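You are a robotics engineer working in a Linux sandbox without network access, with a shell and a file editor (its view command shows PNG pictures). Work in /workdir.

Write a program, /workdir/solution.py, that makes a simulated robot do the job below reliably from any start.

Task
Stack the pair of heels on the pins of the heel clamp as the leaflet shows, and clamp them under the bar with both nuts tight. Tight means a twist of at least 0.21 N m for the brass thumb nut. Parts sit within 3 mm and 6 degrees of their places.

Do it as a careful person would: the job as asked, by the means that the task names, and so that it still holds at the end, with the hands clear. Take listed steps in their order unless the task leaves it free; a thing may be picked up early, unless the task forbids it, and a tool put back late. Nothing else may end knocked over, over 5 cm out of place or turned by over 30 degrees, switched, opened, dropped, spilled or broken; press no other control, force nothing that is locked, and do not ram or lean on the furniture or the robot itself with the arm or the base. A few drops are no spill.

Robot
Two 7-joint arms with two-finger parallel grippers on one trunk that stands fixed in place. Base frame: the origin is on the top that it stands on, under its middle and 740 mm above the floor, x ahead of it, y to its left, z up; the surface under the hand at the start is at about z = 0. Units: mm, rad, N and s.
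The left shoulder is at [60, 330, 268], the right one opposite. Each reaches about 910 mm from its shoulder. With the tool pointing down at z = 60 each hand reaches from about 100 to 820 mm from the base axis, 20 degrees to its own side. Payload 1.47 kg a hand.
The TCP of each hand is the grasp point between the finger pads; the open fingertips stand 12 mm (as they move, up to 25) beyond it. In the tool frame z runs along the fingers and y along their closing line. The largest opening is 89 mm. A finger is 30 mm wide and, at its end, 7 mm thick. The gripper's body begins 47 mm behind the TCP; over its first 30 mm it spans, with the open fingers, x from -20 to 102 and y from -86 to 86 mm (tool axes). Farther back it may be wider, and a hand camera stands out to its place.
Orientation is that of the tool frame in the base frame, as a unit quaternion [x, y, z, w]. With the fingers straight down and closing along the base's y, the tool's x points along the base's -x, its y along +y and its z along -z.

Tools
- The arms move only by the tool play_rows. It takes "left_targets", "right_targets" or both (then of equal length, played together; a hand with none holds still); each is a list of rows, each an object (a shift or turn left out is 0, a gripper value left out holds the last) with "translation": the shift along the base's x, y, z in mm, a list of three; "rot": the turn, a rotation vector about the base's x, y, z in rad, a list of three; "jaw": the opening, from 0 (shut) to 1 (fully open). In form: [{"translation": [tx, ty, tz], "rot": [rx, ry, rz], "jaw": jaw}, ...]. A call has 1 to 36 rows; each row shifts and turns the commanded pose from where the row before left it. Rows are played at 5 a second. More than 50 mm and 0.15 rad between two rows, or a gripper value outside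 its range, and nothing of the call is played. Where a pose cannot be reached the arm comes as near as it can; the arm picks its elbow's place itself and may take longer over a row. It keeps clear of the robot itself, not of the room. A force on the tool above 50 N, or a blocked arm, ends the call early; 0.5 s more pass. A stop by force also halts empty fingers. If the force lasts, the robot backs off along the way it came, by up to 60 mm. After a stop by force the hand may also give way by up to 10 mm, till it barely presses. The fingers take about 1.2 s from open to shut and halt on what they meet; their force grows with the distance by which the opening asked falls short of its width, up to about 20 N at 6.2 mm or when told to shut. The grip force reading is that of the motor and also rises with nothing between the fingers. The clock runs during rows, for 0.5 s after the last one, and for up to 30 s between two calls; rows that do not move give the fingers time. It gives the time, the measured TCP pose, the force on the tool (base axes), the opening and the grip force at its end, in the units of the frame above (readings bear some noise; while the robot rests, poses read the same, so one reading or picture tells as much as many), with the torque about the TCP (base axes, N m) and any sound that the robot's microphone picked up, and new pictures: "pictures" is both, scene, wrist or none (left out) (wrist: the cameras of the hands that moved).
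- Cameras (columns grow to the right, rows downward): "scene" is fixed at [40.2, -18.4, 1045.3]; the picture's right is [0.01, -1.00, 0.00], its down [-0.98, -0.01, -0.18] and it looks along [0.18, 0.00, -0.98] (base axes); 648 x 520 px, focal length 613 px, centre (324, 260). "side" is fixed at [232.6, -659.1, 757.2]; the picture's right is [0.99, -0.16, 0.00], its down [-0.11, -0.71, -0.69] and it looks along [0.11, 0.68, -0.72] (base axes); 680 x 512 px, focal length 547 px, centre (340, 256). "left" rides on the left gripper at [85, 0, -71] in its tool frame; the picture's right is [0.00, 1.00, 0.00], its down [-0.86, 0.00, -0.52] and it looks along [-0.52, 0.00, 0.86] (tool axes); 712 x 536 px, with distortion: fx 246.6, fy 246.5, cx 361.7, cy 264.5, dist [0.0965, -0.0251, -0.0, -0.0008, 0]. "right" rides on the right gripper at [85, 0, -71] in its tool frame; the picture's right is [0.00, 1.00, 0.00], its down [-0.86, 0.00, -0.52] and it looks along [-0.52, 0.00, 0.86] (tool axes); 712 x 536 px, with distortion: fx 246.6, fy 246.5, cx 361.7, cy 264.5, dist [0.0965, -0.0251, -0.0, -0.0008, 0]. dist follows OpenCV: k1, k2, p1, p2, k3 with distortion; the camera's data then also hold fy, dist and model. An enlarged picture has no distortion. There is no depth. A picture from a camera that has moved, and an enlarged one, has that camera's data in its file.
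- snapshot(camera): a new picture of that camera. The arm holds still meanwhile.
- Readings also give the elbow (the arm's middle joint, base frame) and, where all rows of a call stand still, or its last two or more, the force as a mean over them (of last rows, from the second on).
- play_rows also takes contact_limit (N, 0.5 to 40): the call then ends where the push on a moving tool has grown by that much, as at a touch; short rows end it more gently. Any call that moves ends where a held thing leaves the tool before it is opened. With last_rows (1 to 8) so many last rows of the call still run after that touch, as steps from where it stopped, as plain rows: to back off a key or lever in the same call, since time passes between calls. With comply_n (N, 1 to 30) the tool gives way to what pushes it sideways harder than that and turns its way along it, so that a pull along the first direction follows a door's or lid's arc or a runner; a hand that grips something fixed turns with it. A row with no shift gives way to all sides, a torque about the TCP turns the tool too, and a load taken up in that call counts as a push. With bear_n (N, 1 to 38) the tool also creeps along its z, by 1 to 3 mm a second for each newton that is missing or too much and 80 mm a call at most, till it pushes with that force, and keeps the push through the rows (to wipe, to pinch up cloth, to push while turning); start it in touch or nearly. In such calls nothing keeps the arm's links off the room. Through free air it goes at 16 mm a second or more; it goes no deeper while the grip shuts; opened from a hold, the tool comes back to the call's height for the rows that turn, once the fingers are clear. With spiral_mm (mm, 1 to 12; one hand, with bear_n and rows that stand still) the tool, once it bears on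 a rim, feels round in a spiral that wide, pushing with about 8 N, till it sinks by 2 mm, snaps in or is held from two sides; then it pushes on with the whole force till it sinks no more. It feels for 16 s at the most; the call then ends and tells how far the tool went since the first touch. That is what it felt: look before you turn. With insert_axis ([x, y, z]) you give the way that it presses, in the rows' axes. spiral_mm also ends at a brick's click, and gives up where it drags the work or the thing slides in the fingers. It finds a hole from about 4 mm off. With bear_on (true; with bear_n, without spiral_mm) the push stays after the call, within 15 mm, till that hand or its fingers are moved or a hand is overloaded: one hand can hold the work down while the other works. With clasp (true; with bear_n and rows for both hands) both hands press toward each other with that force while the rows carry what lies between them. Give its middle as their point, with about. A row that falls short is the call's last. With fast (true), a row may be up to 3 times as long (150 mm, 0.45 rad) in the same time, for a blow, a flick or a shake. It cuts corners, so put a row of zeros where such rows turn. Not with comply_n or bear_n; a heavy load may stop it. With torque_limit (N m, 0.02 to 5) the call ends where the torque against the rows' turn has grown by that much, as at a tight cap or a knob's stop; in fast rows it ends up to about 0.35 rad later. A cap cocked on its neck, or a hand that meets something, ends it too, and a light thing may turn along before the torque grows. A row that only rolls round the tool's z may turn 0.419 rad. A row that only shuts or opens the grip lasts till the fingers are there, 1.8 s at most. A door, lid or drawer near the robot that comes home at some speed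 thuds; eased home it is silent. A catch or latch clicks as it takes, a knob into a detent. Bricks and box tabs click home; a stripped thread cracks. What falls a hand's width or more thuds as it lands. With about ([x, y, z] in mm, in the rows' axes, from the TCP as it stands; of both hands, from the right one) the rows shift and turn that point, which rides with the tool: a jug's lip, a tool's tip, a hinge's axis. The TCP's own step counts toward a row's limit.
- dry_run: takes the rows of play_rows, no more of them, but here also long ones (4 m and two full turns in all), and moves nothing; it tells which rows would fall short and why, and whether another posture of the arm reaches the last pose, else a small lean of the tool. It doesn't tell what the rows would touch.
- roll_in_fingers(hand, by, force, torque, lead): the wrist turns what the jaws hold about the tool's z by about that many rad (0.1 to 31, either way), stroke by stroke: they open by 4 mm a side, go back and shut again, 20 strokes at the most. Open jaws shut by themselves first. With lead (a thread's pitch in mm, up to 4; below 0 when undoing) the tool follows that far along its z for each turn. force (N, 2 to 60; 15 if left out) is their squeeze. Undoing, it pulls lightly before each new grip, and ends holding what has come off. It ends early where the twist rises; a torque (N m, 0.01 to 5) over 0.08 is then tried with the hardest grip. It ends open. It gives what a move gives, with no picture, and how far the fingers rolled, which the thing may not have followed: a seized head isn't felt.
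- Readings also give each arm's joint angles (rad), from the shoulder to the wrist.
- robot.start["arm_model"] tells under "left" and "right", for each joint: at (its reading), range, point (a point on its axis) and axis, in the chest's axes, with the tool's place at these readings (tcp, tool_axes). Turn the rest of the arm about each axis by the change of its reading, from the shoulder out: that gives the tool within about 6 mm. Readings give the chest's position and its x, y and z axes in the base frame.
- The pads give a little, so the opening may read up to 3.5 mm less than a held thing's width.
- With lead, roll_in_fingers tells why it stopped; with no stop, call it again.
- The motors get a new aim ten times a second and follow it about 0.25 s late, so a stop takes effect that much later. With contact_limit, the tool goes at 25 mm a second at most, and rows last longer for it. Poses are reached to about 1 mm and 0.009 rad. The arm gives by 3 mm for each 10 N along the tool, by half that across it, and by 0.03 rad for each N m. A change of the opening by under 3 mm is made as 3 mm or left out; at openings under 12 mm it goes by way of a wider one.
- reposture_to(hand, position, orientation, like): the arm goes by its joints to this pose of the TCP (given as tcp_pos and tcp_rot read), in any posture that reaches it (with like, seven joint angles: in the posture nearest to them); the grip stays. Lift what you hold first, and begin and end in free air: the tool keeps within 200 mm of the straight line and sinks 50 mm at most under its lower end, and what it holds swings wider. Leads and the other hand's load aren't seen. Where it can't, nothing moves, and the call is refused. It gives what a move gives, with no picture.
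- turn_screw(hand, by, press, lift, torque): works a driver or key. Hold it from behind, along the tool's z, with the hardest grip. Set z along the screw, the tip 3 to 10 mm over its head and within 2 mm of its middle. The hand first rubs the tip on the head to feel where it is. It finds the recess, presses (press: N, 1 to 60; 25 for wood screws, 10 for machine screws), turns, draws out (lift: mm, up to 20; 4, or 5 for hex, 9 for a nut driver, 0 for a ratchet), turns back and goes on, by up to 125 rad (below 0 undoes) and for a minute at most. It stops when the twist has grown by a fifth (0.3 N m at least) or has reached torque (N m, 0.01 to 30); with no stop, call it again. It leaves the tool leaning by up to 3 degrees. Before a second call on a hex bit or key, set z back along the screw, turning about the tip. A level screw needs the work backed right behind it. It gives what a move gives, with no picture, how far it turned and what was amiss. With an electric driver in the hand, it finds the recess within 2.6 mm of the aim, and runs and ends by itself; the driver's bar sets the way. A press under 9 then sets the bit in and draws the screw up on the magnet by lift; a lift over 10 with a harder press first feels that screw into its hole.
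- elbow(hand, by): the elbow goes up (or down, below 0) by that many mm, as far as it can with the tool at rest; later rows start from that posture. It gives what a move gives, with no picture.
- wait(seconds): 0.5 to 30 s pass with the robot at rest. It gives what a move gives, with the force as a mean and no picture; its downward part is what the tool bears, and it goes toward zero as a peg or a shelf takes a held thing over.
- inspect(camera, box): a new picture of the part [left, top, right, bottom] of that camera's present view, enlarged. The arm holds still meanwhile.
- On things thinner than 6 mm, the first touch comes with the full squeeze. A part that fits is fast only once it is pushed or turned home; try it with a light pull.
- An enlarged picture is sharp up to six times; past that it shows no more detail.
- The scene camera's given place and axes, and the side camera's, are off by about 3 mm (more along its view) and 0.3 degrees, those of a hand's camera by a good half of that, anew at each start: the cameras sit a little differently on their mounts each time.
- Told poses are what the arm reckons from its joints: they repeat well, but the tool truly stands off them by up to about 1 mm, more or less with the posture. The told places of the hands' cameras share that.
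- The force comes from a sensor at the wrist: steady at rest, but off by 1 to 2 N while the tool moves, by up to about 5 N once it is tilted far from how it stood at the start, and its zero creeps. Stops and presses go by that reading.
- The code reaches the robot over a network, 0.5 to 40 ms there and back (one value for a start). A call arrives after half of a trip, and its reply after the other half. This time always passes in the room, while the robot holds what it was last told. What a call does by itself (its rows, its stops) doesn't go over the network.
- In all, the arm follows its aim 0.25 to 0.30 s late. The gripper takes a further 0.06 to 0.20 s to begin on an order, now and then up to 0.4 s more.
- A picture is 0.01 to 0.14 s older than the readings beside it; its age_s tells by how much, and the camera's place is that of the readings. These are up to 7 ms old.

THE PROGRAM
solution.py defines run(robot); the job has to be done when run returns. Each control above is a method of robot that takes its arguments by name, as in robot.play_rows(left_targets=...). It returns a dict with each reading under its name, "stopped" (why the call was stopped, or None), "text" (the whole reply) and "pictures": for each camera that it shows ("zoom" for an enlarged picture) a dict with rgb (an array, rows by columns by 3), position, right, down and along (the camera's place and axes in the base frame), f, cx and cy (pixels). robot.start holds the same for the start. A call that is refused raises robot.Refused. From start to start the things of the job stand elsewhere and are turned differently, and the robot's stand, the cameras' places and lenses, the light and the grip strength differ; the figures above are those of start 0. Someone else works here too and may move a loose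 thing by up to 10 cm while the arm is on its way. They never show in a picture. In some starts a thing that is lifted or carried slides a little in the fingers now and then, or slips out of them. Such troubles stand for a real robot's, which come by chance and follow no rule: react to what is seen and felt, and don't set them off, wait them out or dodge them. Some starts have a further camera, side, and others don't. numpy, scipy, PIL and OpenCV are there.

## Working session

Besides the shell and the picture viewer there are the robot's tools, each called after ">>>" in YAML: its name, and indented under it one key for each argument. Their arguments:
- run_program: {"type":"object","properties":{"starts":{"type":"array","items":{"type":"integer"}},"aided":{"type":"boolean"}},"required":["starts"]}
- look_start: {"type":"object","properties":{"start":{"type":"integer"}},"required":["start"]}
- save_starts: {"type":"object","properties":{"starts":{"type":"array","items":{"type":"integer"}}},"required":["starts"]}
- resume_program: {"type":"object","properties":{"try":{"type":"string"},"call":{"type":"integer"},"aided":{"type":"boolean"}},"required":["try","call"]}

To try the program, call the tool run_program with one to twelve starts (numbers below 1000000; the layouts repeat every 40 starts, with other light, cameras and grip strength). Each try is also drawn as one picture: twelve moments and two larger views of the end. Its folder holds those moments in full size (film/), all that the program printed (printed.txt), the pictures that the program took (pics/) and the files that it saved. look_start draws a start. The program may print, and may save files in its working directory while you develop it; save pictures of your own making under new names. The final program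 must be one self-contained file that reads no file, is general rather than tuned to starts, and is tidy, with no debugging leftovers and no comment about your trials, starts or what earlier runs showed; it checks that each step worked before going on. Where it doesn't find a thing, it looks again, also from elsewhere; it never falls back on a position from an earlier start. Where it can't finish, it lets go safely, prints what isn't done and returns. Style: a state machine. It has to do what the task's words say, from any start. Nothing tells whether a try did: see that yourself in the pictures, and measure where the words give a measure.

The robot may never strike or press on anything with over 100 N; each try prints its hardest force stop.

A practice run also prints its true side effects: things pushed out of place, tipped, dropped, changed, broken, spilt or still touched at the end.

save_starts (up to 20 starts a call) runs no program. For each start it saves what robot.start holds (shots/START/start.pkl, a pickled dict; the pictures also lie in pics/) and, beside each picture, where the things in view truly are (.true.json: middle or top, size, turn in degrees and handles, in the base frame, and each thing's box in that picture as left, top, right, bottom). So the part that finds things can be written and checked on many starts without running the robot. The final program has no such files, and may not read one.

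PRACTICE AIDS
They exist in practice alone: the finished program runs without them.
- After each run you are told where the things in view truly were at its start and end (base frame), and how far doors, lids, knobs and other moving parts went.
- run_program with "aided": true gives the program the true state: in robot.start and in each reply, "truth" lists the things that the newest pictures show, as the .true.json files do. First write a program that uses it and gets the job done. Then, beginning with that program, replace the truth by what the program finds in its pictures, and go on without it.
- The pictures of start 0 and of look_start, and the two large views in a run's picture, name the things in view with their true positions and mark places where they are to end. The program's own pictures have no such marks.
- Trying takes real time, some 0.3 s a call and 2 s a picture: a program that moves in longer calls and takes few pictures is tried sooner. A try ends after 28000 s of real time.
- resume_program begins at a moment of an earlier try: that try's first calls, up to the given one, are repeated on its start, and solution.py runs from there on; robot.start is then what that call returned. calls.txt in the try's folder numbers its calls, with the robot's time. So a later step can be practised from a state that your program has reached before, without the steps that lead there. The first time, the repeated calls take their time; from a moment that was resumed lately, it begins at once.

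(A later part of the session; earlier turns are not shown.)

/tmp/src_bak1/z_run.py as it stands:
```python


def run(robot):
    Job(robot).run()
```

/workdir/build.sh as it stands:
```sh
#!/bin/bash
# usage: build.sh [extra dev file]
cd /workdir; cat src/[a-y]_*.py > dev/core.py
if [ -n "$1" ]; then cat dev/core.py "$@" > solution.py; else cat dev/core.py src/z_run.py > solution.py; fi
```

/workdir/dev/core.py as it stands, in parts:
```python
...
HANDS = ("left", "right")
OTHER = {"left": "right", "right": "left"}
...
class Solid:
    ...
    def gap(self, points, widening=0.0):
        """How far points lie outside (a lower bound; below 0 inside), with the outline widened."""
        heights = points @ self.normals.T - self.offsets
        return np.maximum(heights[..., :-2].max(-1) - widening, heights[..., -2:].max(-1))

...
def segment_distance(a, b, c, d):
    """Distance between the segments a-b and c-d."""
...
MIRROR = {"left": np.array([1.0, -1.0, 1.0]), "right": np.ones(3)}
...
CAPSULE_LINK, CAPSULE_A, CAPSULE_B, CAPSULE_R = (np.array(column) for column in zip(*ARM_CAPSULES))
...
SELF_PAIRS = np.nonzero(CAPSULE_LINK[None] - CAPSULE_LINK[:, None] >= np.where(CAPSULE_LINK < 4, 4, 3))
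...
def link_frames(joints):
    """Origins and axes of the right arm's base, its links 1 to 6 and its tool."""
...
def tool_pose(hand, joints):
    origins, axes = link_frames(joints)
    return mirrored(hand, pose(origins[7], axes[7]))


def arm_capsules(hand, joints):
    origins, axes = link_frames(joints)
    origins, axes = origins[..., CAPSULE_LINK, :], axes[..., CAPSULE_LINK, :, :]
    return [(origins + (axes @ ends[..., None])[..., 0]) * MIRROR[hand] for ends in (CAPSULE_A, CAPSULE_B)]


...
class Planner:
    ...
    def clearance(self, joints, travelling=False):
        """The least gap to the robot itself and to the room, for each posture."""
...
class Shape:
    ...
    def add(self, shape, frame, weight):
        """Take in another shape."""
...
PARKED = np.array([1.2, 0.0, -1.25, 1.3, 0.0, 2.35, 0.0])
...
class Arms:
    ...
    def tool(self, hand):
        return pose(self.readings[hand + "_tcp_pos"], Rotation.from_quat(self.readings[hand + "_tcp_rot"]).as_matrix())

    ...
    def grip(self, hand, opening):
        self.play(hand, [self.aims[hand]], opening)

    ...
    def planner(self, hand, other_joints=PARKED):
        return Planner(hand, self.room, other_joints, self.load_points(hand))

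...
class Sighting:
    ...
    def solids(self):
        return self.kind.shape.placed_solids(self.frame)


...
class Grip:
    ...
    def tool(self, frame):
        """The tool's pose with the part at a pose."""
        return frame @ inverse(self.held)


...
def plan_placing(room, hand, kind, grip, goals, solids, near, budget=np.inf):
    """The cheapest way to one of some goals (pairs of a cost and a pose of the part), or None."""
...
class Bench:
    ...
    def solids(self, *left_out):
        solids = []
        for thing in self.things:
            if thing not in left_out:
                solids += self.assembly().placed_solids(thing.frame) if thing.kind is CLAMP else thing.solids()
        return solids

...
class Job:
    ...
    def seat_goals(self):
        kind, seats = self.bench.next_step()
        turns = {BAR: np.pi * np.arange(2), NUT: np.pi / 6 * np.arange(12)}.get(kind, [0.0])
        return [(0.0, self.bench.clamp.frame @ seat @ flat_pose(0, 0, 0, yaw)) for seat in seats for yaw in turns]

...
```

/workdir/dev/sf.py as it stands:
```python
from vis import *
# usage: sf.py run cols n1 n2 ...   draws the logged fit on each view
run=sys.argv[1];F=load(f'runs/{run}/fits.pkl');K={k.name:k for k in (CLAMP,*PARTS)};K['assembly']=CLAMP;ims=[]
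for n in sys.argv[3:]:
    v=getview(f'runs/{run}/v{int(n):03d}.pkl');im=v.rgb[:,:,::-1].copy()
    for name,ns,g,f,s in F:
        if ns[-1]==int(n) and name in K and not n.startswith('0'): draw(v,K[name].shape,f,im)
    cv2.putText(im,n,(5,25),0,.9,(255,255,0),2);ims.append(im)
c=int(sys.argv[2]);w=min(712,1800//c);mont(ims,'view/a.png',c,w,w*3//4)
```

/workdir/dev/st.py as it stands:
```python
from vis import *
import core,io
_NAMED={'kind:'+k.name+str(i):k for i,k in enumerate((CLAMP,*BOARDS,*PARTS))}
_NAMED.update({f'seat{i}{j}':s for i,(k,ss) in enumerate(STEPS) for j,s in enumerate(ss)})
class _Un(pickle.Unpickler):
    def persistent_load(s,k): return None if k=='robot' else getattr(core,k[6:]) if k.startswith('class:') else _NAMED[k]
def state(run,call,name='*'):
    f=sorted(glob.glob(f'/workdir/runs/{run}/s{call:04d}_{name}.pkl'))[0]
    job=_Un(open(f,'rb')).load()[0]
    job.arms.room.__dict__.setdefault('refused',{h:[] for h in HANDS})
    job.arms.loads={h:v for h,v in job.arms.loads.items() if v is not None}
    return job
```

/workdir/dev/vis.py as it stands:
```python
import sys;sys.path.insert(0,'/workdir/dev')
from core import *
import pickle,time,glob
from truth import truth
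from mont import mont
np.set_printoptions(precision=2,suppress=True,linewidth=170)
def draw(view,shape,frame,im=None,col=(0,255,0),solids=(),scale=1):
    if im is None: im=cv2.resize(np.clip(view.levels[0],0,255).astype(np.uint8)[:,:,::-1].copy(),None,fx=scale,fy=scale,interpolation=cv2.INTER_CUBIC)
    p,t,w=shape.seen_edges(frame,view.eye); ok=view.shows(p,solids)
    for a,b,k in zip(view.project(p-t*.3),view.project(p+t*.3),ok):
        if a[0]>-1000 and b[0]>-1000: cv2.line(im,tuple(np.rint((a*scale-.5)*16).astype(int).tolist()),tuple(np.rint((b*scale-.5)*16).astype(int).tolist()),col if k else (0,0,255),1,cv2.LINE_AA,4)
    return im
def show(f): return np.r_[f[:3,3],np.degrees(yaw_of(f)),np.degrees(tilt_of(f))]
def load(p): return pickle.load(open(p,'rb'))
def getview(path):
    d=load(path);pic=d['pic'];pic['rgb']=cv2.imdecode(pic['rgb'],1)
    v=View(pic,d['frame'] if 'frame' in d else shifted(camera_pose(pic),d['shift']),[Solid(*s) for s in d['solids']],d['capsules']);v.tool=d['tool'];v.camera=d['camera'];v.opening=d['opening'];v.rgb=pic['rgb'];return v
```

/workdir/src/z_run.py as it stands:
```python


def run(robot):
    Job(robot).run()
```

```bash
cd /workdir/dev && cat > t40.py <<'EOF'
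from st import *
import sys
def parts(planner,joints):
    self=planner
    joints=np.array(joints)[None]
    a, b = arm_capsules(self.hand, joints)
    i, j = SELF_PAIRS
    out={}
    out['self']=(segment_distance(a[:, i], b[:, i], a[:, j], b[:, j]) - CAPSULE_R[i] - CAPSULE_R[j]).min(1)
    out['static']=self.clearance(joints)
    out['travel']=self.clearance(joints,True)
    origins, axes = link_frames(joints)
    carried = np.vstack([self.tips, self.load])
    carried = ((carried * MIRROR[self.hand]) @ np.swapaxes(axes[:, 7], 1, 2) + origins[:, 7:]) * MIRROR[self.hand]
    out['minz']=carried[...,2].min(1)
    out['leaf']=[s.gap(carried).min(1) for s in self.room.solids]
    return out
for run,c,name in (('027_start171',180,'examine'),('027_start185',181,'examine')):
    job=state(run,c,name);arms=job.arms;h=job.plan.hand
    pl=arms.planner(h,arms.joints(OTHER[h]))
    print(run,h,job.part.kind.name,job.part.frame[:3,3],job.plan.grip.cost)
    print(' start',arms.joints(h),parts(pl,arms.joints(h)))
    print(' goal',job.plan.run.first,parts(pl,job.plan.run.first), tool_pose(h,job.plan.run.first))
job=state('027_start174',85,'carry');arms=job.arms;h=job.hand;bench=job.bench;part=job.part
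print(job.aside,part.kind.name)
pl=arms.planner(h,arms.joints(OTHER[h]))
placing=plan_placing(arms.room,h,part.kind,job.grip,job.seat_goals(),bench.solids(),arms.joints(h))
print(' start',arms.joints(h),parts(pl,arms.joints(h)),arms.tool(h))
print(' goal',placing.run.first,parts(pl,placing.run.first), tool_pose(h,placing.run.first))
print(arms.joints(OTHER[h]),arms.room.high)
EOF
cd /workdir && ./build.sh dev/rec.py src/z_run.py && cd dev && python3 t40.py; cd /workdir; grep -n -B12 -A8 "no clear way" runs/027_start174/log.txt | head -60 | cut -c1-220
```

```text
027_start171 right rubber tip [ 155.34 -397.48    6.31] 6.7
 start [ 0.57 -0.51  0.01  2.87  0.01  0.78  0.69] {'self': array([90.63]), 'static': array([90.63]), 'travel': array([12.41]), 'minz': array([88.41]), 'leaf': [array([163.88])]}
 goal [-0.06 -0.19 -0.49  2.61 -0.08  1.38 -2.82] {'self': array([86.1]), 'static': array([86.1]), 'travel': array([-0.26]), 'minz': array([75.74]), 'leaf': [array([210.47])]} [[  -0.53    0.65   -0.54  218.13]
 [   0.6     0.74    0.31 -429.99]
 [   0.6    -0.16   -0.78  112.69]
 [   0.      0.      0.      1.  ]]
027_start185 right rubber tip [ 157.04 -410.56    6.96] 6.7
 start [ 0.4  -0.66  0.    2.96  0.02  0.84  1.09] {'self': array([74.47]), 'static': array([74.47]), 'travel': array([11.89]), 'minz': array([87.89]), 'leaf': [array([143.36])]}
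 goal [-1.52 -0.07  0.06  2.61  0.25  1.4   2.95] {'self': array([79.24]), 'static': array([79.24]), 'travel': array([-15.72]), 'minz': array([60.28]), 'leaf': [array([262.68])]} [[  -0.22    0.96    0.16  134.76]
 [   0.7     0.05    0.72 -493.6 ]
 [   0.68    0.27   -0.68  101.44]
 [   0.      0.      0.      1.  ]]
False medium lift
 start [ 0.79 -0.32 -0.02  2.7  -0.01  0.76 -1.07] {'self': array([113.91]), 'static': array([94.33]), 'travel': array([18.7]), 'minz': array([94.7]), 'leaf': [array([134.46])]} [[ -0.27  -0.96  -0.   292.9 ]
 [ -0.96   0.27   0.   103.1 ]
 [  0.     0.    -1.   120.  ]
 [  0.     0.     0.     1.  ]]
 goal [ 1.38  0.36  0.01  1.9  -0.    0.88 -1.65] {'self': array([178.88]), 'static': array([-3.94]), 'travel': array([-3.94]), 'minz': array([94.72]), 'leaf': [array([272.55])]} [[  -0.99   -0.1    -0.    160.11]
 [  -0.1     0.99   -0.   -202.48]
 [   0.     -0.     -1.    119.74]
 [   0.     -0.      0.      1.  ]]
[ 0.3  -0.   -0.35  1.3   0.    2.35  0.  ] [565. 540. 900.]
110-   c77 t153.2 play l n1 d[0. 0. 0.] r[0. 0. 0.] jaw66  -> [293.4, 104.8, 132.0] F[-0.4, -0.1, -0.3] T[0.01, -0.08, 0.0] o66.8 g0.1 
111-   fit medium lift v[38] [ 290.72  103.86    8.2  -105.71    0.19] sup0.89 seen1.00 moved[ 0.33 -0.85  0.  ] 0.6
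112-   c79 t155.8 play l n3 d[ -0.69  -1.66 -62.07] r[ 0.2 -0.4 -0.2]  -> [292.8, 103.0, 70.1] F[-0.2, 0.5, 0.1] T[-0.06, -0.03, 0.0] o66.8 g0.0 
113-   fit medium lift v[39] [ 290.52  103.74    8.15 -105.57    0.05] sup0.90 seen1.00 moved[-0.2  -0.11 -0.06] 0.3
114-== grasp c80 t155.8 cpu69 medium lift 
115-   c81 t156.8 play l n1 d[ 0.03 -0.01 -4.06] r[-0.1  0.2  0.1]  -> [293.0, 103.1, 65.6] F[-0.3, 0.2, -0.1] T[-0.03, -0.05, 0.0] o66.8 g0.1 
116-   c82 t159.8 play l n12 d[ -0.03   0.   -34.  ] r[ 0.  0. -0.] {'contact_limit': 5.0} -> [293.3, 102.8, 32.3] F[-0.1, 0.3, -0.2] T[-0.05, -0.02, 0.0] o66.8 g0.1 
117-   c83 t161.4 play l n1 d[0. 0. 0.] r[0. 0. 0.] jaw0  -> [293.2, 102.9, 32.2] F[-0.3, 0.3, 0.1] T[-0.04, -0.03, 0.0] o52.4 g23.7 
118-   c84 t162.2 play l n1 d[ 0.  0. 10.] r[-0.  0.  0.]  -> [293.1, 102.9, 42.2] F[-0.1, -0.2, -0.3] T[0.03, -0.02, -0.01] o52.4 g23.0 
119-   c85 t164.2 play l n7 d[ 0.06 -0.01 77.88] r[-0.  0.  0.]  -> [292.9, 103.1, 120.0] F[-0.5, 0.0, -0.3] T[0.0, -0.08, 0.0] o52.4 g23.3 
120-== carry c85 t164.2 cpu69 medium lift 
121-   c86 t166.0 repo r   -> [367.9, -345.3, 474.2] F[-0.8, -0.4, -0.2] T[0.06, -0.1, -0.03] o88.7 g0.0 
122:!! Setback there is no clear way for the left arm
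123-== recover c86 t166.0 cpu69 medium lift 
124-== carry c86 t166.0 cpu69 medium lift 
125-   c87 t167.8 repo r   -> [367.9, -345.3, 474.3] F[-0.8, -0.3, -0.2] T[0.04, -0.09, -0.02] o88.7 g0.1 
126:!! Setback there is no clear way for the left arm
127-== recover c87 t167.8 cpu69 medium lift 
128-== carry c87 t167.8 cpu69 medium lift 
129-   c88 t169.6 repo r   -> [367.9, -345.3, 474.2] F[-0.8, -0.4, -0.2] T[0.06, -0.09, -0.03] o88.7 g0.1 
130:!! Setback there is no clear way for the left arm
131-== recover c88 t169.6 cpu70 medium lift 
132-== carry c88 t169.6 cpu70 medium lift 
133-   c89 t171.4 repo r   -> [367.9, -345.3, 474.2] F[-0.9, -0.5, -0.2] T[0.06, -0.1, -0.04] o88.7 g0.0 
134:!! Setback there is no clear way for the left arm
135-== recover c89 t171.4 cpu70 medium lift 
136-== carry c89 t171.4 cpu70 medium lift 
137-   c90 t173.3 repo r   -> [367.9, -345.2, 474.2] F[-0.8, -0.4, -0.3] T[0.06, -0.08, -0.02] o88.7 g0.0 
138:!! Setback there is no clear way for the left arm
139-== recover c90 t173.3 cpu70 medium lift 
140-== carry c90 t173.3 cpu70 medium lift 
141-   c91 t175.1 repo r   -> [367.9, -345.3, 474.2] F[-0.7, -0.4, -0.4] T[0.06, -0.07, -0.04] o88.7 g0.0 
142:!! Setback there is no clear way for the left arm
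143-== recover c91 t175.1 cpu70 medium lift 
144-== carry c91 t175.1 cpu70 medium lift 
145-   c92 t176.9 repo r   -> [367.9, -345.3, 474.2] F[-0.8, -0.4, -0.3] T[0.05, -0.08, -0.03] o88.7 g0.1 
146:!! Setback there is no clear way for the left arm
147-== recover c92 t176.9 cpu70 medium lift 
148-== carry c92 t176.9 cpu70 medium lift 
149-   c93 t178.7 repo r   -> [367.9, -345.2, 474.2] F[-0.8, -0.5, -0.3] T[0.08, -0.08, -0.03] o88.7 g0.0 
150:!! Setback there is no clear way for the left arm
151-== recover c93 t178.7 cpu70 medium lift 
152-== carry c93 t178.7 cpu70 medium lift 
153-   c94 t180.6 repo r   -> [367.9, -345.2, 474.2] F[-0.8, -0.4, -0.3] T[0.05, -0.09, -0.02] o88.7 g0.1 
154:!! Setback there is no clear way for the left arm
155-== recover c94 t180.6 cpu70 medium lift 
156-== carry c94 t180.6 cpu70 medium lift 
157-   c95 t182.4 repo r   -> [367.9, -345.3, 474.2] F[-0.8, -0.5, -0.2] T[0.05, -0.09, -0.03] o88.7 g0.1 
158:!! Setback there is no clear way for the left arm
159-== recover c95 t182.4 cpu71 medium lift 
160-== carry c95 t182.4 cpu71 medium lift 
161-   c96 t184.2 repo r   -> [367.9, -345.3, 474.2] F[-0.8, -0.5, -0.3] T[0.06, -0.08, -0.02] o88.7 g0.1 
162:!! Setback there is no clear way for the left arm
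163-== give_up c96 t184.2 cpu71 medium lift 
164-== recover c96 t184.2 cpu71 medium lift 
165-== carry c96 t184.2 cpu71 medium lift 
166-   c97 t186.5 repo r   -> [367.9, -345.3, 474.2] F[-0.8, -0.5, -0.3] T[0.07, -0.08, -0.02] o88.7 g0.1 
167-   c98 t187.5 repo l   -> [360.9, 104.7, 119.5] F[-0.4, -0.1, -0.3] T[0.02, -0.08, -0.01] o52.4 g23.2 
168-   c99 t195.5 play l n36 d[  0.     0.   -88.33] r[0. 0. 0.] {'contact_limit': 4.0} -> [360.5, 105.0, 32.1] F[-0.2, -0.2, 0.4] T[0.01, -0.05, 0.0] o52.4 g22.8 stopped in row 36 (left hand): the force on the tool chan
169-   c100 t196.7 play l n1 d[0. 0. 0.] r[0. 0. 0.] jaw60  -> [360.5, 105.1, 32.0] F[-0.2, 0.0, 0.1] T[0.0, -0.03, 0.0] o60.4 g0.1 
```

```bash
cd /workdir; sed -n 92,110p runs/027_start174/log.txt | cut -c1-250; grep -n "repost" runs/027_start174/calls.txt | head -30 | cut -c1-400; cd dev; python3 - <<'EOF'
from st import *
import glob,re
for run in sorted(glob.glob('/workdir/runs/027_*')):
    r=run.split('/')[-1]; seen=set()
    for f in sorted(glob.glob(run+'/s*_*.pkl'))[::3]:
        c=int(f.split('/')[-1][1:5]);job=state(r,c)
        for h in HANDS:
            q=job.arms.joints(h)
            if np.abs(q-PARKED)[[1,3,4,5,6]].max()<0.1: seen.add((h[0],round(q[0],1),round(q[2],1)))
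    print(r,seen)
EOF
```

```text
   fit wide lift v[33] [ 159.87 -200.65   95.92 -173.94    1.1 ] sup0.93 seen0.90 moved[ 0.37 -0.65 -0.17] 1.3
   fit assembly v[34] [ 203.26 -196.04   -0.08 -174.03    0.08] sup0.78 seen1.00 moved[-0.31 -0.52 -0.42] 0.09
   c66 t131.7 play l n4 d[  0.01  -0.34 -49.09] r[ 0.8  0.8 -0.1]  -> [160.0, -197.3, 72.4] F[-0.3, 0.1, -0.4] T[-0.01, -0.05, 0.0] o57.6 g23.4 
   fit wide lift v[35] [ 160.29 -200.06   46.25 -174.08    0.1 ] sup0.92 seen0.90 moved[-0.   -0.   -0.02] 0.1
   fit assembly v[36] [ 203.64 -195.73    0.07 -174.09    0.03] sup0.77 seen0.82 moved[0.38 0.31 0.15] 0.09
== insert c68 t131.7 cpu66 wide lift 
   c69 t132.9 play l n1 d[ 0.32  0.37 -1.88] r[-0.  -0.1 -0. ]  -> [159.8, -197.0, 71.4] F[-0.3, 0.3, -0.3] T[-0.03, -0.05, 0.01] o57.6 g23.4 
   c70 t137.9 play l n22 d[  0.    0.  -32.3] r[ 0. -0.  0.] {'contact_limit': 9.0} -> [159.9, -197.4, 40.2] F[-0.6, 2.7, 4.3] T[0.03, 0.02, -0.02] o57.6 g24.0 
   c71 t139.8 play l n1 d[0. 0. 0.] r[0. 0. 0.] jaw62  -> [159.8, -197.4, 40.2] F[-0.1, 0.1, 0.1] T[0.0, -0.03, -0.01] o62.1 g0.0 
   c72 t141.8 play l n7 d[ 0.    0.   77.73] r[0. 0. 0.]  -> [160.0, -196.9, 115.3] F[0.2, 0.0, -0.5] T[-0.01, 0.01, -0.02] o62.1 g0.1 
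== check c72 t141.8 cpu66 wide lift 
   fit wide lift v[37] [ 159.94 -200.01   14.26 -174.25    0.13] sup0.81 seen0.90 moved[-0.22  0.18  0.2 ] 0.2
== choose c73 t141.8 cpu67 wide lift 
== choose c73 t141.8 cpu67 wide lift 
== examine c73 t141.8 cpu67 medium lift left grip0.0 cost1.5
   c74 t144.7 repo r   -> [367.9, -345.3, 474.2] F[-0.8, -0.4, -0.2] T[0.05, -0.09, -0.03] o88.7 g0.0 
   c75 t147.1 repo l   -> [382.9, -82.3, 183.0] F[-0.3, -0.2, -0.1] T[0.03, -0.06, 0.0] o62.1 g0.1 
   c76 t152.3 repo l   -> [293.4, 104.8, 132.0] F[-0.4, 0.0, -0.4] T[0.01, -0.07, 0.0] o62.1 g0.1 
   c77 t153.2 play l n1 d[0. 0. 0.] r[0. 0. 0.] jaw66  -> [293.4, 104.8, 132.0] F[-0.4, -0.1, -0.3] T[0.01, -0.08, 0.0] o66.8 g0.1 
3:3 7.3 s reposture_to
4:4 11.6 s reposture_to
12:12 35.5 s reposture_to
13:13 37.5 s reposture_to
18:18 53.9 s reposture_to
19:19 55.6 s reposture_to
26:26 70.4 s reposture_to
27:27 72.5 s reposture_to
28:28 74.4 s reposture_to
39:39 89.8 s reposture_to
40:40 93.2 s reposture_to
53:53 111.0 s reposture_to
54:54 112.5 s reposture_to
65:65 125.5 s reposture_to
66:66 127.8 s reposture_to
67:67 129.8 s reposture_to
80:80 144.7 s reposture_to
81:81 147.1 s reposture_to
82:82 152.3 s reposture_to
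93:93 166.0 s reposture_to
94:94 167.8 s reposture_to
95:95 169.6 s reposture_to
96:96 171.4 s reposture_to
97:97 173.3 s reposture_to
98:98 175.1 s reposture_to
99:99 176.9 s reposture_to
100:100 178.7 s reposture_to
101:101 180.6 s reposture_to
102:102 182.4 s reposture_to
103:103 184.2 s reposture_to
027_start161 {('r', np.float64(1.1), np.float64(-1.1)), ('r', np.float64(0.3), np.float64(-0.4)), ('l', np.float64(1.0), np.float64(-1.0)), ('r', np.float64(1.0), np.float64(-1.1)), ('l', np.float64(0.7), np.float64(-0.7))}
027_start162 {('r', np.float64(1.1), np.float64(-1.1)), ('l', np.float64(1.0), np.float64(-1.0)), ('r', np.float64(1.0), np.float64(-1.1)), ('l', np.float64(1.1), np.float64(-1.1)), ('l', np.float64(1.1), np.float64(-1.2))}
027_start164 {('r', np.float64(1.1), np.float64(-1.1)), ('l', np.float64(0.9), np.float64(-0.9)), ('r', np.float64(1.0), np.float64(-1.0)), ('r', np.float64(1.0), np.float64(-1.1)), ('l', np.float64(1.1), np.float64(-1.1)), ('l', np.float64(1.0), np.float64(-1.1))}
027_start169 {('l', np.float64(1.0), np.float64(-1.0)), ('r', np.float64(1.0), np.float64(-1.1)), ('l', np.float64(1.0), np.float64(-1.1)), ('r', np.float64(1.1), np.float64(-1.1))}
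027_start171 {('l', np.float64(0.3), np.float64(-0.3)), ('l', np.float64(0.8), np.float64(-0.9)), ('r', np.float64(1.0), np.float64(-1.1))}
027_start173 {('r', np.float64(1.1), np.float64(-1.1)), ('l', np.float64(1.1), np.float64(-1.1)), ('l', np.float64(0.3), np.float64(-0.4))}
027_start174 {('l', np.float64(0.3), np.float64(-0.3)), ('r', np.float64(0.3), np.float64(-0.4))}
027_start176 {('l', np.float64(1.0), np.float64(-1.0)), ('l', np.float64(1.0), np.float64(-1.1)), ('r', np.float64(0.7), np.float64(-0.7))}
027_start179 {('r', np.float64(1.0), np.float64(-1.0)), ('l', np.float64(1.0), np.float64(-1.1)), ('l', np.float64(0.7), np.float64(-0.7))}
027_start182 {('r', np.float64(0.4), np.float64(-0.5)), ('l', np.float64(0.6), np.float64(-0.7)), ('r', np.float64(1.0), np.float64(-1.1)), ('l', np.float64(1.1), np.float64(-1.1)), ('l', np.float64(0.7), np.float64(-0.8)), ('r', np.float64(0.9), np.float64(-1.0)), ('l', np.float64(1.1), np.float64(-1.2)), ('r', np.float64(0.7), np.float64(-0.7)), ('l', np.float64(0.9), np.float64(-1.0))}
027_start185 {('l', np.float64(1.0), np.float64(-1.0)), ('r', np.float64(1.1), np.float64(-1.1)), ('l', np.float64(0.3), np.float64(-0.4))}
027_start194 {('r', np.float64(1.1), np.float64(-1.1)), ('l', np.float64(0.6), np.float64(-0.6)), ('r', np.float64(1.2), np.float64(-1.2)), ('r', np.float64(1.0), np.float64(-1.0)), ('l', np.float64(1.0), np.float64(-1.0)), ('r', np.float64(1.0), np.float64(-1.1)), ('l', np.float64(1.1), np.float64(-1.1))}
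```

```bash
cd /workdir/dev; python3 - <<'EOF'
from st import *
import glob,re
for r in ('027_start174','027_start182','027_start161'):
    last=None;out=[]
    for f in sorted(glob.glob('/workdir/runs/'+r+'/s*_*.pkl')):
        c=int(f.split('/')[-1][1:5]);job=state(r,c)
        s=''
        for h in HANDS:
            q=job.arms.joints(h)
            s+=f' {h[0]}:'+(f'{q[0]:.2f},{q[1]:.3f}' if np.abs(q-PARKED)[[1,3,4,5,6]].max()<0.1 else '-')
        if s!=last: out.append(f'c{c}{s}');last=s
    print(r,' | '.join(out))
EOF
```

```text
027_start174 c0 l:- r:- | c25 l:0.29,-0.003 r:- | c32 l:- r:0.30,-0.002
027_start182 c0 l:- r:- | c27 l:- r:0.92,0.002 | c32 l:- r:0.92,0.000 | c33 l:- r:0.92,0.002 | c41 l:- r:0.92,0.000 | c46 l:- r:0.92,0.002 | c52 l:- r:0.92,0.000 | c56 l:- r:0.92,0.002 | c64 l:0.95,-0.002 r:- | c87 l:- r:1.02,-0.007 | c114 l:- r:1.02,-0.009 | c119 l:- r:1.02,-0.007 | c135 l:0.65,0.002 r:- | c174 l:0.64,0.002 r:- | c183 l:- r:0.91,0.002 | c239 l:0.75,-0.007 r:- | c244 l:0.75,-0.005 r:- | c246 l:0.75,-0.007 r:- | c254 l:0.75,-0.005 r:- | c267 l:- r:0.66,0.000 | c294 l:1.11,-0.009 r:- | c312 l:1.11,-0.010 r:- | c316 l:1.11,-0.009 r:- | c318 l:1.11,-0.010 r:- | c322 l:1.11,-0.009 r:- | c367 l:- r:0.42,-0.002 | c380 l:- r:0.42,0.000 | c388 l:1.06,-0.007 r:- | c393 l:1.06,-0.005 r:- | c394 l:1.06,-0.007 r:- | c399 l:1.06,-0.005 r:-
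027_start161 c0 l:- r:- | c28 l:0.67,-0.005 r:- | c35 l:- r:0.30,-0.005 | c176 l:0.98,0.000 r:- | c380 l:- r:1.05,0.000
```

```bash
cd /workdir; grep -n "Setback\|Impasse" runs/027_start179/log.txt | head; awk '/== grasp c1[0-9][0-9].*rubber tip/{f=1} f' runs/027_start179/log.txt | head -50 | cut -c1-230
```

```text
259:!! Setback the rubber tip is not where it was
328:!! Setback the rubber tip cannot be put on as it is held
== grasp c167 t266.8 cpu81 rubber tip 
   c168 t267.9 play r n1 d[ 0.09  0.53 -4.25] r[-0.  -0.  -0.1]  -> [270.8, -443.9, 67.6] F[-0.6, 0.7, 0.7] T[-0.11, -0.1, 0.0] o62.7 g0.2 
   c169 t270.9 play r n12 d[  0.03  -0.16 -34.  ] r[ 0. -0.  0.] {'contact_limit': 5.0} -> [271.1, -443.5, 33.7] F[-0.5, 0.5, 0.8] T[-0.08, -0.07, 0.0] o62.7 g0.1 
   c170 t272.9 play r n1 d[0. 0. 0.] r[0. 0. 0.] jaw0  -> [271.1, -443.5, 33.9] F[-0.6, 0.6, 1.1] T[-0.1, -0.09, 0.0] o46.0 g23.4 
   c171 t273.7 play r n1 d[ 0.  0. 10.] r[0. 0. 0.]  -> [270.8, -443.3, 43.4] F[-0.5, 0.7, 0.2] T[-0.1, -0.09, -0.01] o46.0 g23.3 
   c172 t275.6 play r n7 d[-0.06  0.37 77.68] r[0. 0. 0.]  -> [270.6, -442.8, 121.4] F[-0.3, 0.5, 0.4] T[-0.08, -0.06, 0.0] o46.0 g23.6 
== carry c172 t275.6 cpu81 rubber tip 
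   c173 t277.7 repo r   -> [330.0, -210.6, 121.0] F[-0.4, 0.5, 0.3] T[-0.08, -0.08, 0.0] o46.0 g23.3 
== align c173 t277.7 cpu81 rubber tip 
   fit assembly v[70] [ 330.78 -210.58   96.35   -2.45    0.85] sup0.92 seen0.82 moved[ 0.78  0.07 -0.23] 0.82
   fit assembly v[70] [ 330.78 -210.58   96.36   -2.43    0.86] sup0.92 seen0.82 moved[0. 0. 0.] 0.02
   fit rubber tip v[70] [ 330.78 -210.58   96.36   -2.43    0.86] sup0.92 seen0.82 moved[ 0.78  0.07 -0.23] 0.8
   fit assembly v[71] [ 286.78 -208.61   -0.13   -2.59    0.08] sup0.73 seen0.62 moved[ 0.52  0.49 -0.39] 0.02
   c176 t279.8 play r n4 d[  0.25  -0.1  -49.67] r[ 0.3  0.7 -0.2]  -> [330.4, -210.9, 70.5] F[-0.6, 0.6, 0.3] T[-0.1, -0.09, 0.0] o46.0 g23.3 
   fit assembly v[72] [ 330.99 -210.73   45.87   -2.54    0.18] sup0.86 seen0.82 moved[ 0.05 -0.01  0.02] 0.04
   fit assembly v[72] [ 330.99 -210.73   45.87   -2.55    0.18] sup0.86 seen0.82 moved[-0.  0. -0.] 0.01
   fit rubber tip v[72] [ 330.99 -210.73   45.87   -2.55    0.18] sup0.86 seen0.82 moved[ 0.05 -0.    0.02] 0.0
   fit assembly v[73] [ 286.9  -208.67   -0.3    -2.63    0.1 ] sup0.76 seen0.69 moved[ 0.13 -0.07 -0.16] 0.12
== insert c178 t279.8 cpu83 rubber tip 
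   c179 t281.2 play r n1 d[-0.02 -0.16 -2.13] r[ 0.  -0.1 -0. ]  -> [330.7, -211.0, 68.8] F[-0.6, 0.7, 0.4] T[-0.11, -0.09, 0.0] o46.0 g23.0 
   c180 t283.2 play r n6 d[ 0.   0.  -8.3] r[-0.  0.  0.] {'contact_limit': 9.0} -> [330.4, -210.8, 64.1] F[-1.0, 0.5, 1.8] T[-0.12, -0.09, 0.0] o46.0 g23.4 stopped in row 6 (right hand): the force on the tool changed by as much a
   c181 t284.4 play r n1 d[0. 0. 0.] r[0. 0. 0.] jaw56  -> [330.4, -210.8, 64.0] F[-0.4, 0.7, 0.5] T[-0.11, -0.08, 0.01] o56.2 g0.0 
   c182 t285.9 play r n5 d[ 0.    0.   51.84] r[0. 0. 0.]  -> [329.9, -210.8, 115.6] F[-0.6, 0.7, 0.5] T[-0.11, -0.09, -0.01] o56.2 g0.0 
== check c182 t285.9 cpu83 rubber tip 
   fit rubber tip v[74] [ 330.7  -210.35   38.5    -2.91    0.31] sup0.92 seen1.00 moved[-0.34  0.28 -0.97] 0.4
== choose c183 t285.9 cpu83 rubber tip 
== choose c183 t285.9 cpu83 rubber tip 
== examine c183 t285.9 cpu86 rubber tip right grip5.2 cost7.0
   c184 t291.4 repo r   -> [301.4, -430.2, 136.5] F[-0.6, 0.7, 0.4] T[-0.11, -0.11, 0.01] o56.2 g0.1 
   c185 t293.1 repo r   -> [114.0, -473.9, 116.0] F[-0.5, 0.4, 0.3] T[-0.07, -0.08, -0.02] o56.2 g0.1 
   c186 t293.9 play r n1 d[0. 0. 0.] r[0. 0. 0.] jaw58  -> [114.4, -473.4, 116.8] F[-0.5, 0.6, 0.2] T[-0.09, -0.08, -0.02] o56.2 g0.1 
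   fit rubber tip v[75] [  95.31 -429.2     0.11 -158.22    0.34] sup0.97 seen1.00 moved[-1.32 -0.93 -0.02] 0.4
   c188 t295.4 play r n3 d[-11.69  27.17 -54.13] r[-0.5  0.4 -0. ]  -> [102.7, -446.7, 62.5] F[-0.3, 0.6, 0.3] T[-0.09, -0.06, -0.01] o56.2 g0.1 
   fit rubber tip v[76] [  95.1  -428.99   -0.77 -160.18    3.41] sup0.61 seen1.00 moved[-0.21  0.22 -0.88] 3.7
!! Setback the rubber tip is not where it was
== recover c189 t295.4 cpu88 rubber tip 
   c190 t298.5 play r n5 d[ 0.    0.   56.84] r[0. 0. 0.]  -> [102.4, -446.0, 119.3] F[-0.4, 0.6, 0.0] T[-0.08, -0.06, -0.01] o56.2 g0.0 
== search c190 t298.5 cpu88 rubber tip 
   c191 t300.3 repo r   -> [165.4, -429.2, 230.7] F[-0.6, 0.6, 0.2] T[-0.09, -0.09, 0.0] o56.2 g0.0 
   fit rubber tip v[78] [  96.12 -429.01    0.55 -158.02    0.23] sup0.97 seen1.00 moved[-0.1  -0.75 -0.72] 0.5
== choose c193 t300.3 cpu90 rubber tip 
== examine c193 t300.3 cpu93 rubber tip right grip5.2 cost6.8
   c194 t306.4 repo r   -> [114.1, -474.6, 117.0] F[-0.5, 0.4, 0.2] T[-0.06, -0.07, -0.02] o56.2 g0.1 
   c195 t307.2 play r n1 d[0. 0. 0.] r[0. 0. 0.] jaw58  -> [114.1, -474.5, 117.1] F[-0.4, 0.4, 0.2] T[-0.07, -0.07, -0.02] o56.2 g0.1 
   fit rubber tip v[79] [  94.96 -429.53    0.13 -158.16    0.3 ] sup0.96 seen1.00 moved[-1.16 -0.52 -0.42] 0.3
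   c197 t308.9 play r n3 d[-12.05  27.52 -55.12] r[-0.3  0.2 -0.1]  -> [101.8, -446.5, 61.9] F[-0.4, 0.6, 0.3] T[-0.1, -0.07, -0.01] o56.2 g0.0 
   fit rubber tip v[80] [  94.76 -429.09    0.46 -158.14    0.29] sup0.96 seen1.00 moved[-0.2   0.44  0.33] 0.1
== grasp c198 t308.9 cpu94 rubber tip 
   c199 t310.1 play r n1 d[-0.99  2.17 -3.19] r[ 0.  -0.1  0. ]  -> [101.5, -444.6, 58.2] F[-0.5, 0.4, 0.1] T[-0.06, -0.07, -0.02] o56.2 g0.0 
   c200 t313.1 play r n12 d[ -6.    15.   -29.92] r[ 0. -0. -0.] {'contact_limit': 5.0} -> [95.3, -429.7, 28.9] F[-0.4, 0.4, 0.3] T[-0.07, -0.06, -0.01] o56.2 g0.0 
```

```bash
cd /workdir; python3 dev/sf.py 027_start164 4 116 117 118 125 126 127 138 143; grep -n "v\[116\]" runs/027_start164/log.txt; awk '/v\[114\]/{f=1} f' runs/027_start164/log.txt | head -80 | cut -c1-230
```

```text
471:   fit thumb nut v[116] [ 178.71 -180.65   74.32  129.42    0.6 ] sup0.86 seen0.80 moved[-0.17  0.02 -0.11] 0.1
   fit thumb nut v[114] [ 180.71 -181.33   95.15  129.95    1.11] sup0.89 seen0.80 moved[ 0.95 -0.03 -0.83] 0.8
   fit assembly v[115] [ 196.88 -284.09   -0.74   99.5     0.57] sup0.66 seen0.92 moved[-0.52  0.08 -1.3 ] 0.10
   c332 t571.6 play r n2 d[ -1.06   0.32 -20.99] r[-0.1  0.7 -0.4]  -> [178.2, -180.8, 101.5] F[-0.3, -0.3, -0.2] T[0.05, -0.04, 0.01] o28.8 g24.1 
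   fit thumb nut v[116] [ 178.71 -180.65   74.32  129.42    0.6 ] sup0.86 seen0.80 moved[-0.17  0.02 -0.11] 0.1
   fit assembly v[117] [ 196.63 -284.32   -0.82   99.36    0.59] sup0.70 seen0.86 moved[-0.25 -0.23 -0.08] 0.15
== insert c334 t571.6 cpu182 thumb nut 
   c335 t572.9 play r n1 d[ 0.15 -0.21 -1.92] r[-0.  -0.1 -0.2]  -> [178.2, -180.5, 99.7] F[-0.3, -0.2, -0.3] T[0.04, -0.04, 0.01] o28.8 g24.0 
   c336 t575.3 play r n10 d[ 0.   0.  -9.5] r[ 0.  0. -0.] {'contact_limit': 4.0} -> [178.1, -180.7, 92.8] F[-0.4, -0.3, 0.8] T[0.04, -0.01, 0.01] o28.0 g24.0 stopped in row 10 (right hand): the force on the tool changed by as muc
   c337 t576.5 play r n1 d[0. 0. 0.] r[0. 0. 0.] jaw37  -> [179.0, -180.4, 92.9] F[-0.3, -0.4, 0.4] T[0.07, -0.04, 0.01] o37.2 g0.0 
   c338 t577.6 play r n3 d[ 0.    0.   25.53] r[0. 0. 0.]  -> [179.2, -180.7, 118.7] F[-0.4, -0.1, 0.2] T[0.03, -0.06, 0.01] o37.2 g0.1 
== check c338 t577.6 cpu182 thumb nut 
   fit thumb nut v[118] [ 180.67 -181.75   69.17  126.51    5.03] sup0.17 seen1.00 moved[ 2.06 -1.2   3.55] 6.3
   fit thumb nut v[118] [ 180.68 -182.12   68.8   116.39    7.7 ] sup0.15 seen1.00 moved[ 0.01 -0.37 -0.37] 10.5
!! Setback the thumb nut is not where it was let go
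== recover c339 t577.6 cpu183 thumb nut 
== search c339 t577.6 cpu183 thumb nut 
   c340 t580.5 repo r   -> [267.8, 37.8, 324.3] F[0.2, -0.3, 0.3] T[0.02, -0.01, 0.06] o37.2 g0.1 
   c341 t582.9 repo r   -> [178.3, -180.5, 230.3] F[-0.2, -0.4, 0.7] T[0.06, -0.01, 0.0] o37.2 g0.0 
   fit thumb nut v[120] [ 257.2  -157.08    2.71    9.08    1.8 ] sup0.97 seen0.84 moved[ 0.12  0.73 -1.46] 1.1
   fit thumb nut v[120] [ 257.3  -157.06    2.7     9.06    1.86] sup0.97 seen0.84 moved[ 0.1   0.02 -0.01] 0.3
== choose c343 t582.9 cpu185 thumb nut 
== examine c343 t582.9 cpu195 thumb nut left grip0.0 cost0.9
   c344 t597.3 repo r   -> [367.6, -345.2, 475.2] F[0.3, -0.5, 0.5] T[0.08, 0.02, -0.02] o37.2 g0.0 
   c345 t599.3 repo l   -> [344.6, 132.1, 346.0] F[0.2, -1.3, -0.8] T[0.2, 0.07, -0.05] o52.4 g0.0 
   c346 t601.5 repo l   -> [256.6, -161.0, 128.7] F[0.3, -1.2, -0.5] T[0.17, 0.05, 0.01] o52.4 g0.1 
   c347 t602.7 play l n1 d[0. 0. 0.] r[0. 0. 0.] jaw43  -> [256.9, -161.1, 128.8] F[0.3, -1.0, -0.6] T[0.16, 0.04, 0.02] o43.2 g0.0 
   fit thumb nut v[121] [ 258.78 -159.46    0.83    9.31    0.15] sup0.86 seen1.00 moved[ 1.48 -2.4  -1.86] 1.7
   fit thumb nut v[121] [ 258.79 -159.46    0.84    9.31    0.15] sup0.86 seen1.00 moved[0. 0. 0.] 0.0
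   c349 t606.8 play l n3 d[  2.17   1.38 -63.64] r[-1.6  0.1  0.3]  -> [258.8, -159.3, 65.4] F[0.2, -1.1, -0.6] T[0.17, 0.04, 0.01] o43.6 g0.0 
   fit thumb nut v[122] [ 258.3  -159.41    0.26    9.12    0.27] sup0.88 seen1.00 moved[-0.49  0.06 -0.57] 0.3
   fit thumb nut v[122] [ 258.3  -159.4     0.26    9.11    0.28] sup0.88 seen1.00 moved[-0.  0.  0.] 0.0
== grasp c350 t606.8 cpu200 thumb nut 
   c351 t610.0 play l n1 d[-0.25  0.03 -4.57] r[ 0.   0.2 -0.2]  -> [258.5, -159.7, 61.0] F[0.0, -1.1, -0.4] T[0.17, 0.02, 0.01] o43.2 g0.1 
   c352 t613.0 play l n12 d[ -0.13   0.11 -34.  ] r[-0. -0. -0.] {'contact_limit': 5.0} -> [258.9, -159.8, 26.6] F[0.3, -1.1, -0.6] T[0.17, 0.05, 0.02] o43.2 g0.0 
   c353 t614.1 play l n1 d[0. 0. 0.] r[0. 0. 0.] jaw0  -> [258.9, -159.9, 27.6] F[0.4, -1.4, 0.8] T[0.2, 0.07, 0.01] o28.8 g24.1 
   c354 t614.9 play l n1 d[ 0.  0. 10.] r[0. 0. 0.]  -> [258.8, -159.1, 36.5] F[0.2, -0.6, -1.2] T[0.1, 0.03, 0.0] o28.8 g23.6 
   c355 t617.0 play l n8 d[ 0.32 -0.27 85.83] r[0. 0. 0.]  -> [258.9, -158.9, 123.4] F[0.4, -0.9, -1.2] T[0.15, 0.06, 0.01] o28.8 g24.0 
== carry c355 t617.0 cpu200 thumb nut 
   c356 t620.4 repo l   -> [179.6, -181.1, 122.8] F[0.4, -0.9, -1.4] T[0.15, 0.07, 0.01] o28.8 g24.1 
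== align c356 t620.4 cpu201 thumb nut 
   fit thumb nut v[123] [ 179.62 -180.66   95.61 -110.94    0.28] sup0.85 seen0.80 moved[-0.19  0.21 -0.97] 0.6
   fit assembly v[124] [ 196.71 -286.24   -0.58   99.57    0.53] sup0.60 seen0.63 moved[ 0.08 -1.91  0.24] 0.22
   c359 t622.0 play l n2 d[ -0.53  -2.68 -21.36] r[0.3 0.  0.5]  -> [178.9, -183.8, 100.9] F[0.2, -1.0, -1.0] T[0.14, 0.04, 0.01] o28.8 g24.2 
   fit thumb nut v[125] [ 178.74 -183.12   73.63 -110.7     0.57] sup0.84 seen0.80 moved[-0.03  0.08 -0.08] 0.1
   fit assembly v[126] [ 196.53 -286.17   -0.83   99.8     0.51] sup0.60 seen0.56 moved[-0.18  0.06 -0.25] 0.24
== insert c361 t622.0 cpu202 thumb nut 
   c362 t623.3 play l n1 d[-0.54 -0.02 -2.22] r[-0.1  0.1  0.2]  -> [178.4, -184.7, 98.9] F[0.4, -1.0, -1.0] T[0.16, 0.05, 0.01] o28.8 g23.2 
   c363 t625.6 play l n10 d[ 0.   0.  -9.5] r[0. 0. 0.] {'contact_limit': 4.0} -> [178.7, -184.1, 92.0] F[-0.2, -1.1, -0.3] T[0.15, 0.01, 0.02] o28.0 g23.8 stopped in row 9 (left hand): the force on the tool changed by as much as 
   c364 t626.7 play l n1 d[0. 0. 0.] r[0. 0. 0.] jaw37  -> [178.7, -184.1, 91.9] F[0.1, -0.9, -0.4] T[0.13, 0.02, 0.02] o36.8 g0.1 
   c365 t627.9 play l n3 d[ 0.    0.   26.67] r[0. 0. 0.]  -> [178.6, -183.8, 119.2] F[0.4, -1.1, -0.6] T[0.17, 0.05, 0.01] o36.8 g0.1 
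== check c365 t627.9 cpu202 thumb nut 
   fit thumb nut v[127] [ 176.27 -182.67   64.56 -108.92    0.39] sup0.16 seen1.00 moved[-2.27  0.75 -0.18] 1.6
   fit thumb nut v[127] [ 174.25 -179.83   60.39 -109.46    3.46] sup0.19 seen1.00 moved[-2.01  2.83 -4.17] 3.5
!! Setback the thumb nut is not where it was let go
== recover c366 t627.9 cpu202 thumb nut 
== search c366 t627.9 cpu202 thumb nut 
   c367 t630.4 repo l   -> [179.1, -183.3, 230.6] F[0.2, -0.6, -0.4] T[0.09, 0.02, 0.01] o36.8 g0.0 
   fit thumb nut v[129] [ 120.52 -150.3    -4.79    3.74    0.77] sup0.53 seen1.00 moved[-13.92   4.98 -18.79] 161.5
   fit thumb nut v[129] [ 120.47 -150.27   -4.89    3.73    0.81] sup0.53 seen1.00 moved[-0.05  0.03 -0.1 ] 0.1
   c370 t636.8 repo l   -> [179.1, -183.4, 230.1] F[0.4, -1.2, -0.4] T[0.19, 0.06, 0.0] o36.8 g0.2 
   fit thumb nut v[131] [ 121.74 -146.7    -3.66    3.81   14.61] sup0.44 seen1.00 moved[ 6.48  6.18 -9.53] 72.5
   fit thumb nut v[131] [ 121.69 -146.79   -3.83    4.07   14.45] sup0.44 seen1.00 moved[-0.05 -0.09 -0.16] 0.4
   c373 t647.3 repo l   -> [178.4, -183.4, 230.3] F[0.5, -1.0, -0.5] T[0.16, 0.07, 0.01] o36.8 g0.1 
   fit thumb nut v[133] [ 119.21 -151.78   -5.2     3.14    0.78] sup0.60 seen1.00 moved[ -8.16  12.26 -19.2 ] 139.5
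   fit thumb nut v[133] [ 119.18 -151.74   -5.28    3.13    0.81] sup0.59 seen1.00 moved[-0.03  0.03 -0.08] 0.0
   fit thumb nut v[134] [ 132.09 -177.62   47.47   64.     44.71] sup0.21 seen1.00 moved[ 0.97 -0.22 -3.39] 14.4
   fit thumb nut v[134] [ 133.71 -179.06   51.53   77.19   44.38] sup0.23 seen1.00 moved[ 1.61 -1.43  4.06] 12.3
   fit thumb nut v[135] [ 199.39 -314.42   47.95   10.21    0.96] sup0.18 seen0.75 moved[ 4.85  4.5  -2.91] 46.8
   fit thumb nut v[135] [ 198.99 -313.72   48.2    -3.93    3.04] sup0.15 seen1.00 moved[-0.39  0.7   0.25] 14.5
   c378 t663.1 repo l   -> [260.6, -139.7, 300.0] F[0.2, -1.2, -0.3] T[0.17, 0.02, 0.01] o36.8 g0.0 
   fit thumb nut v[137] [ 120.61 -150.41   -6.75    4.28    0.88] sup0.69 seen1.00 moved[  5.34  -3.   -20.75] 90.4
   fit thumb nut v[137] [ 120.21 -150.45   -7.35    4.34    1.  ] sup0.69 seen1.00 moved[-0.4  -0.03 -0.6 ] 0.1
== choose c380 t663.1 cpu235 thumb nut 
== examine c380 t663.1 cpu236 thumb nut left grip0.0 cost0.5
   c381 t673.5 repo l   -> [126.3, -148.8, 126.5] F[0.4, -1.2, -0.3] T[0.18, 0.06, 0.0] o36.8 g0.1 
   c382 t674.4 play l n1 d[0. 0. 0.] r[0. 0. 0.] jaw43  -> [126.3, -148.7, 126.4] F[0.6, -1.0, -0.3] T[0.16, 0.08, 0.01] o42.8 g0.1 
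   fit thumb nut v[138] [ 118.76 -151.21   -4.89   33.58    0.35] sup0.55 seen1.00 moved[-6.04 -1.   -5.02] 29.3
   fit thumb nut v[138] [ 118.75 -151.21   -4.89   33.61    0.35] sup0.55 seen1.00 moved[-0.01 -0.   -0.  ] 0.1
!! Setback the thumb nut is not where it was
== recover c383 t674.4 cpu239 thumb nut 
```

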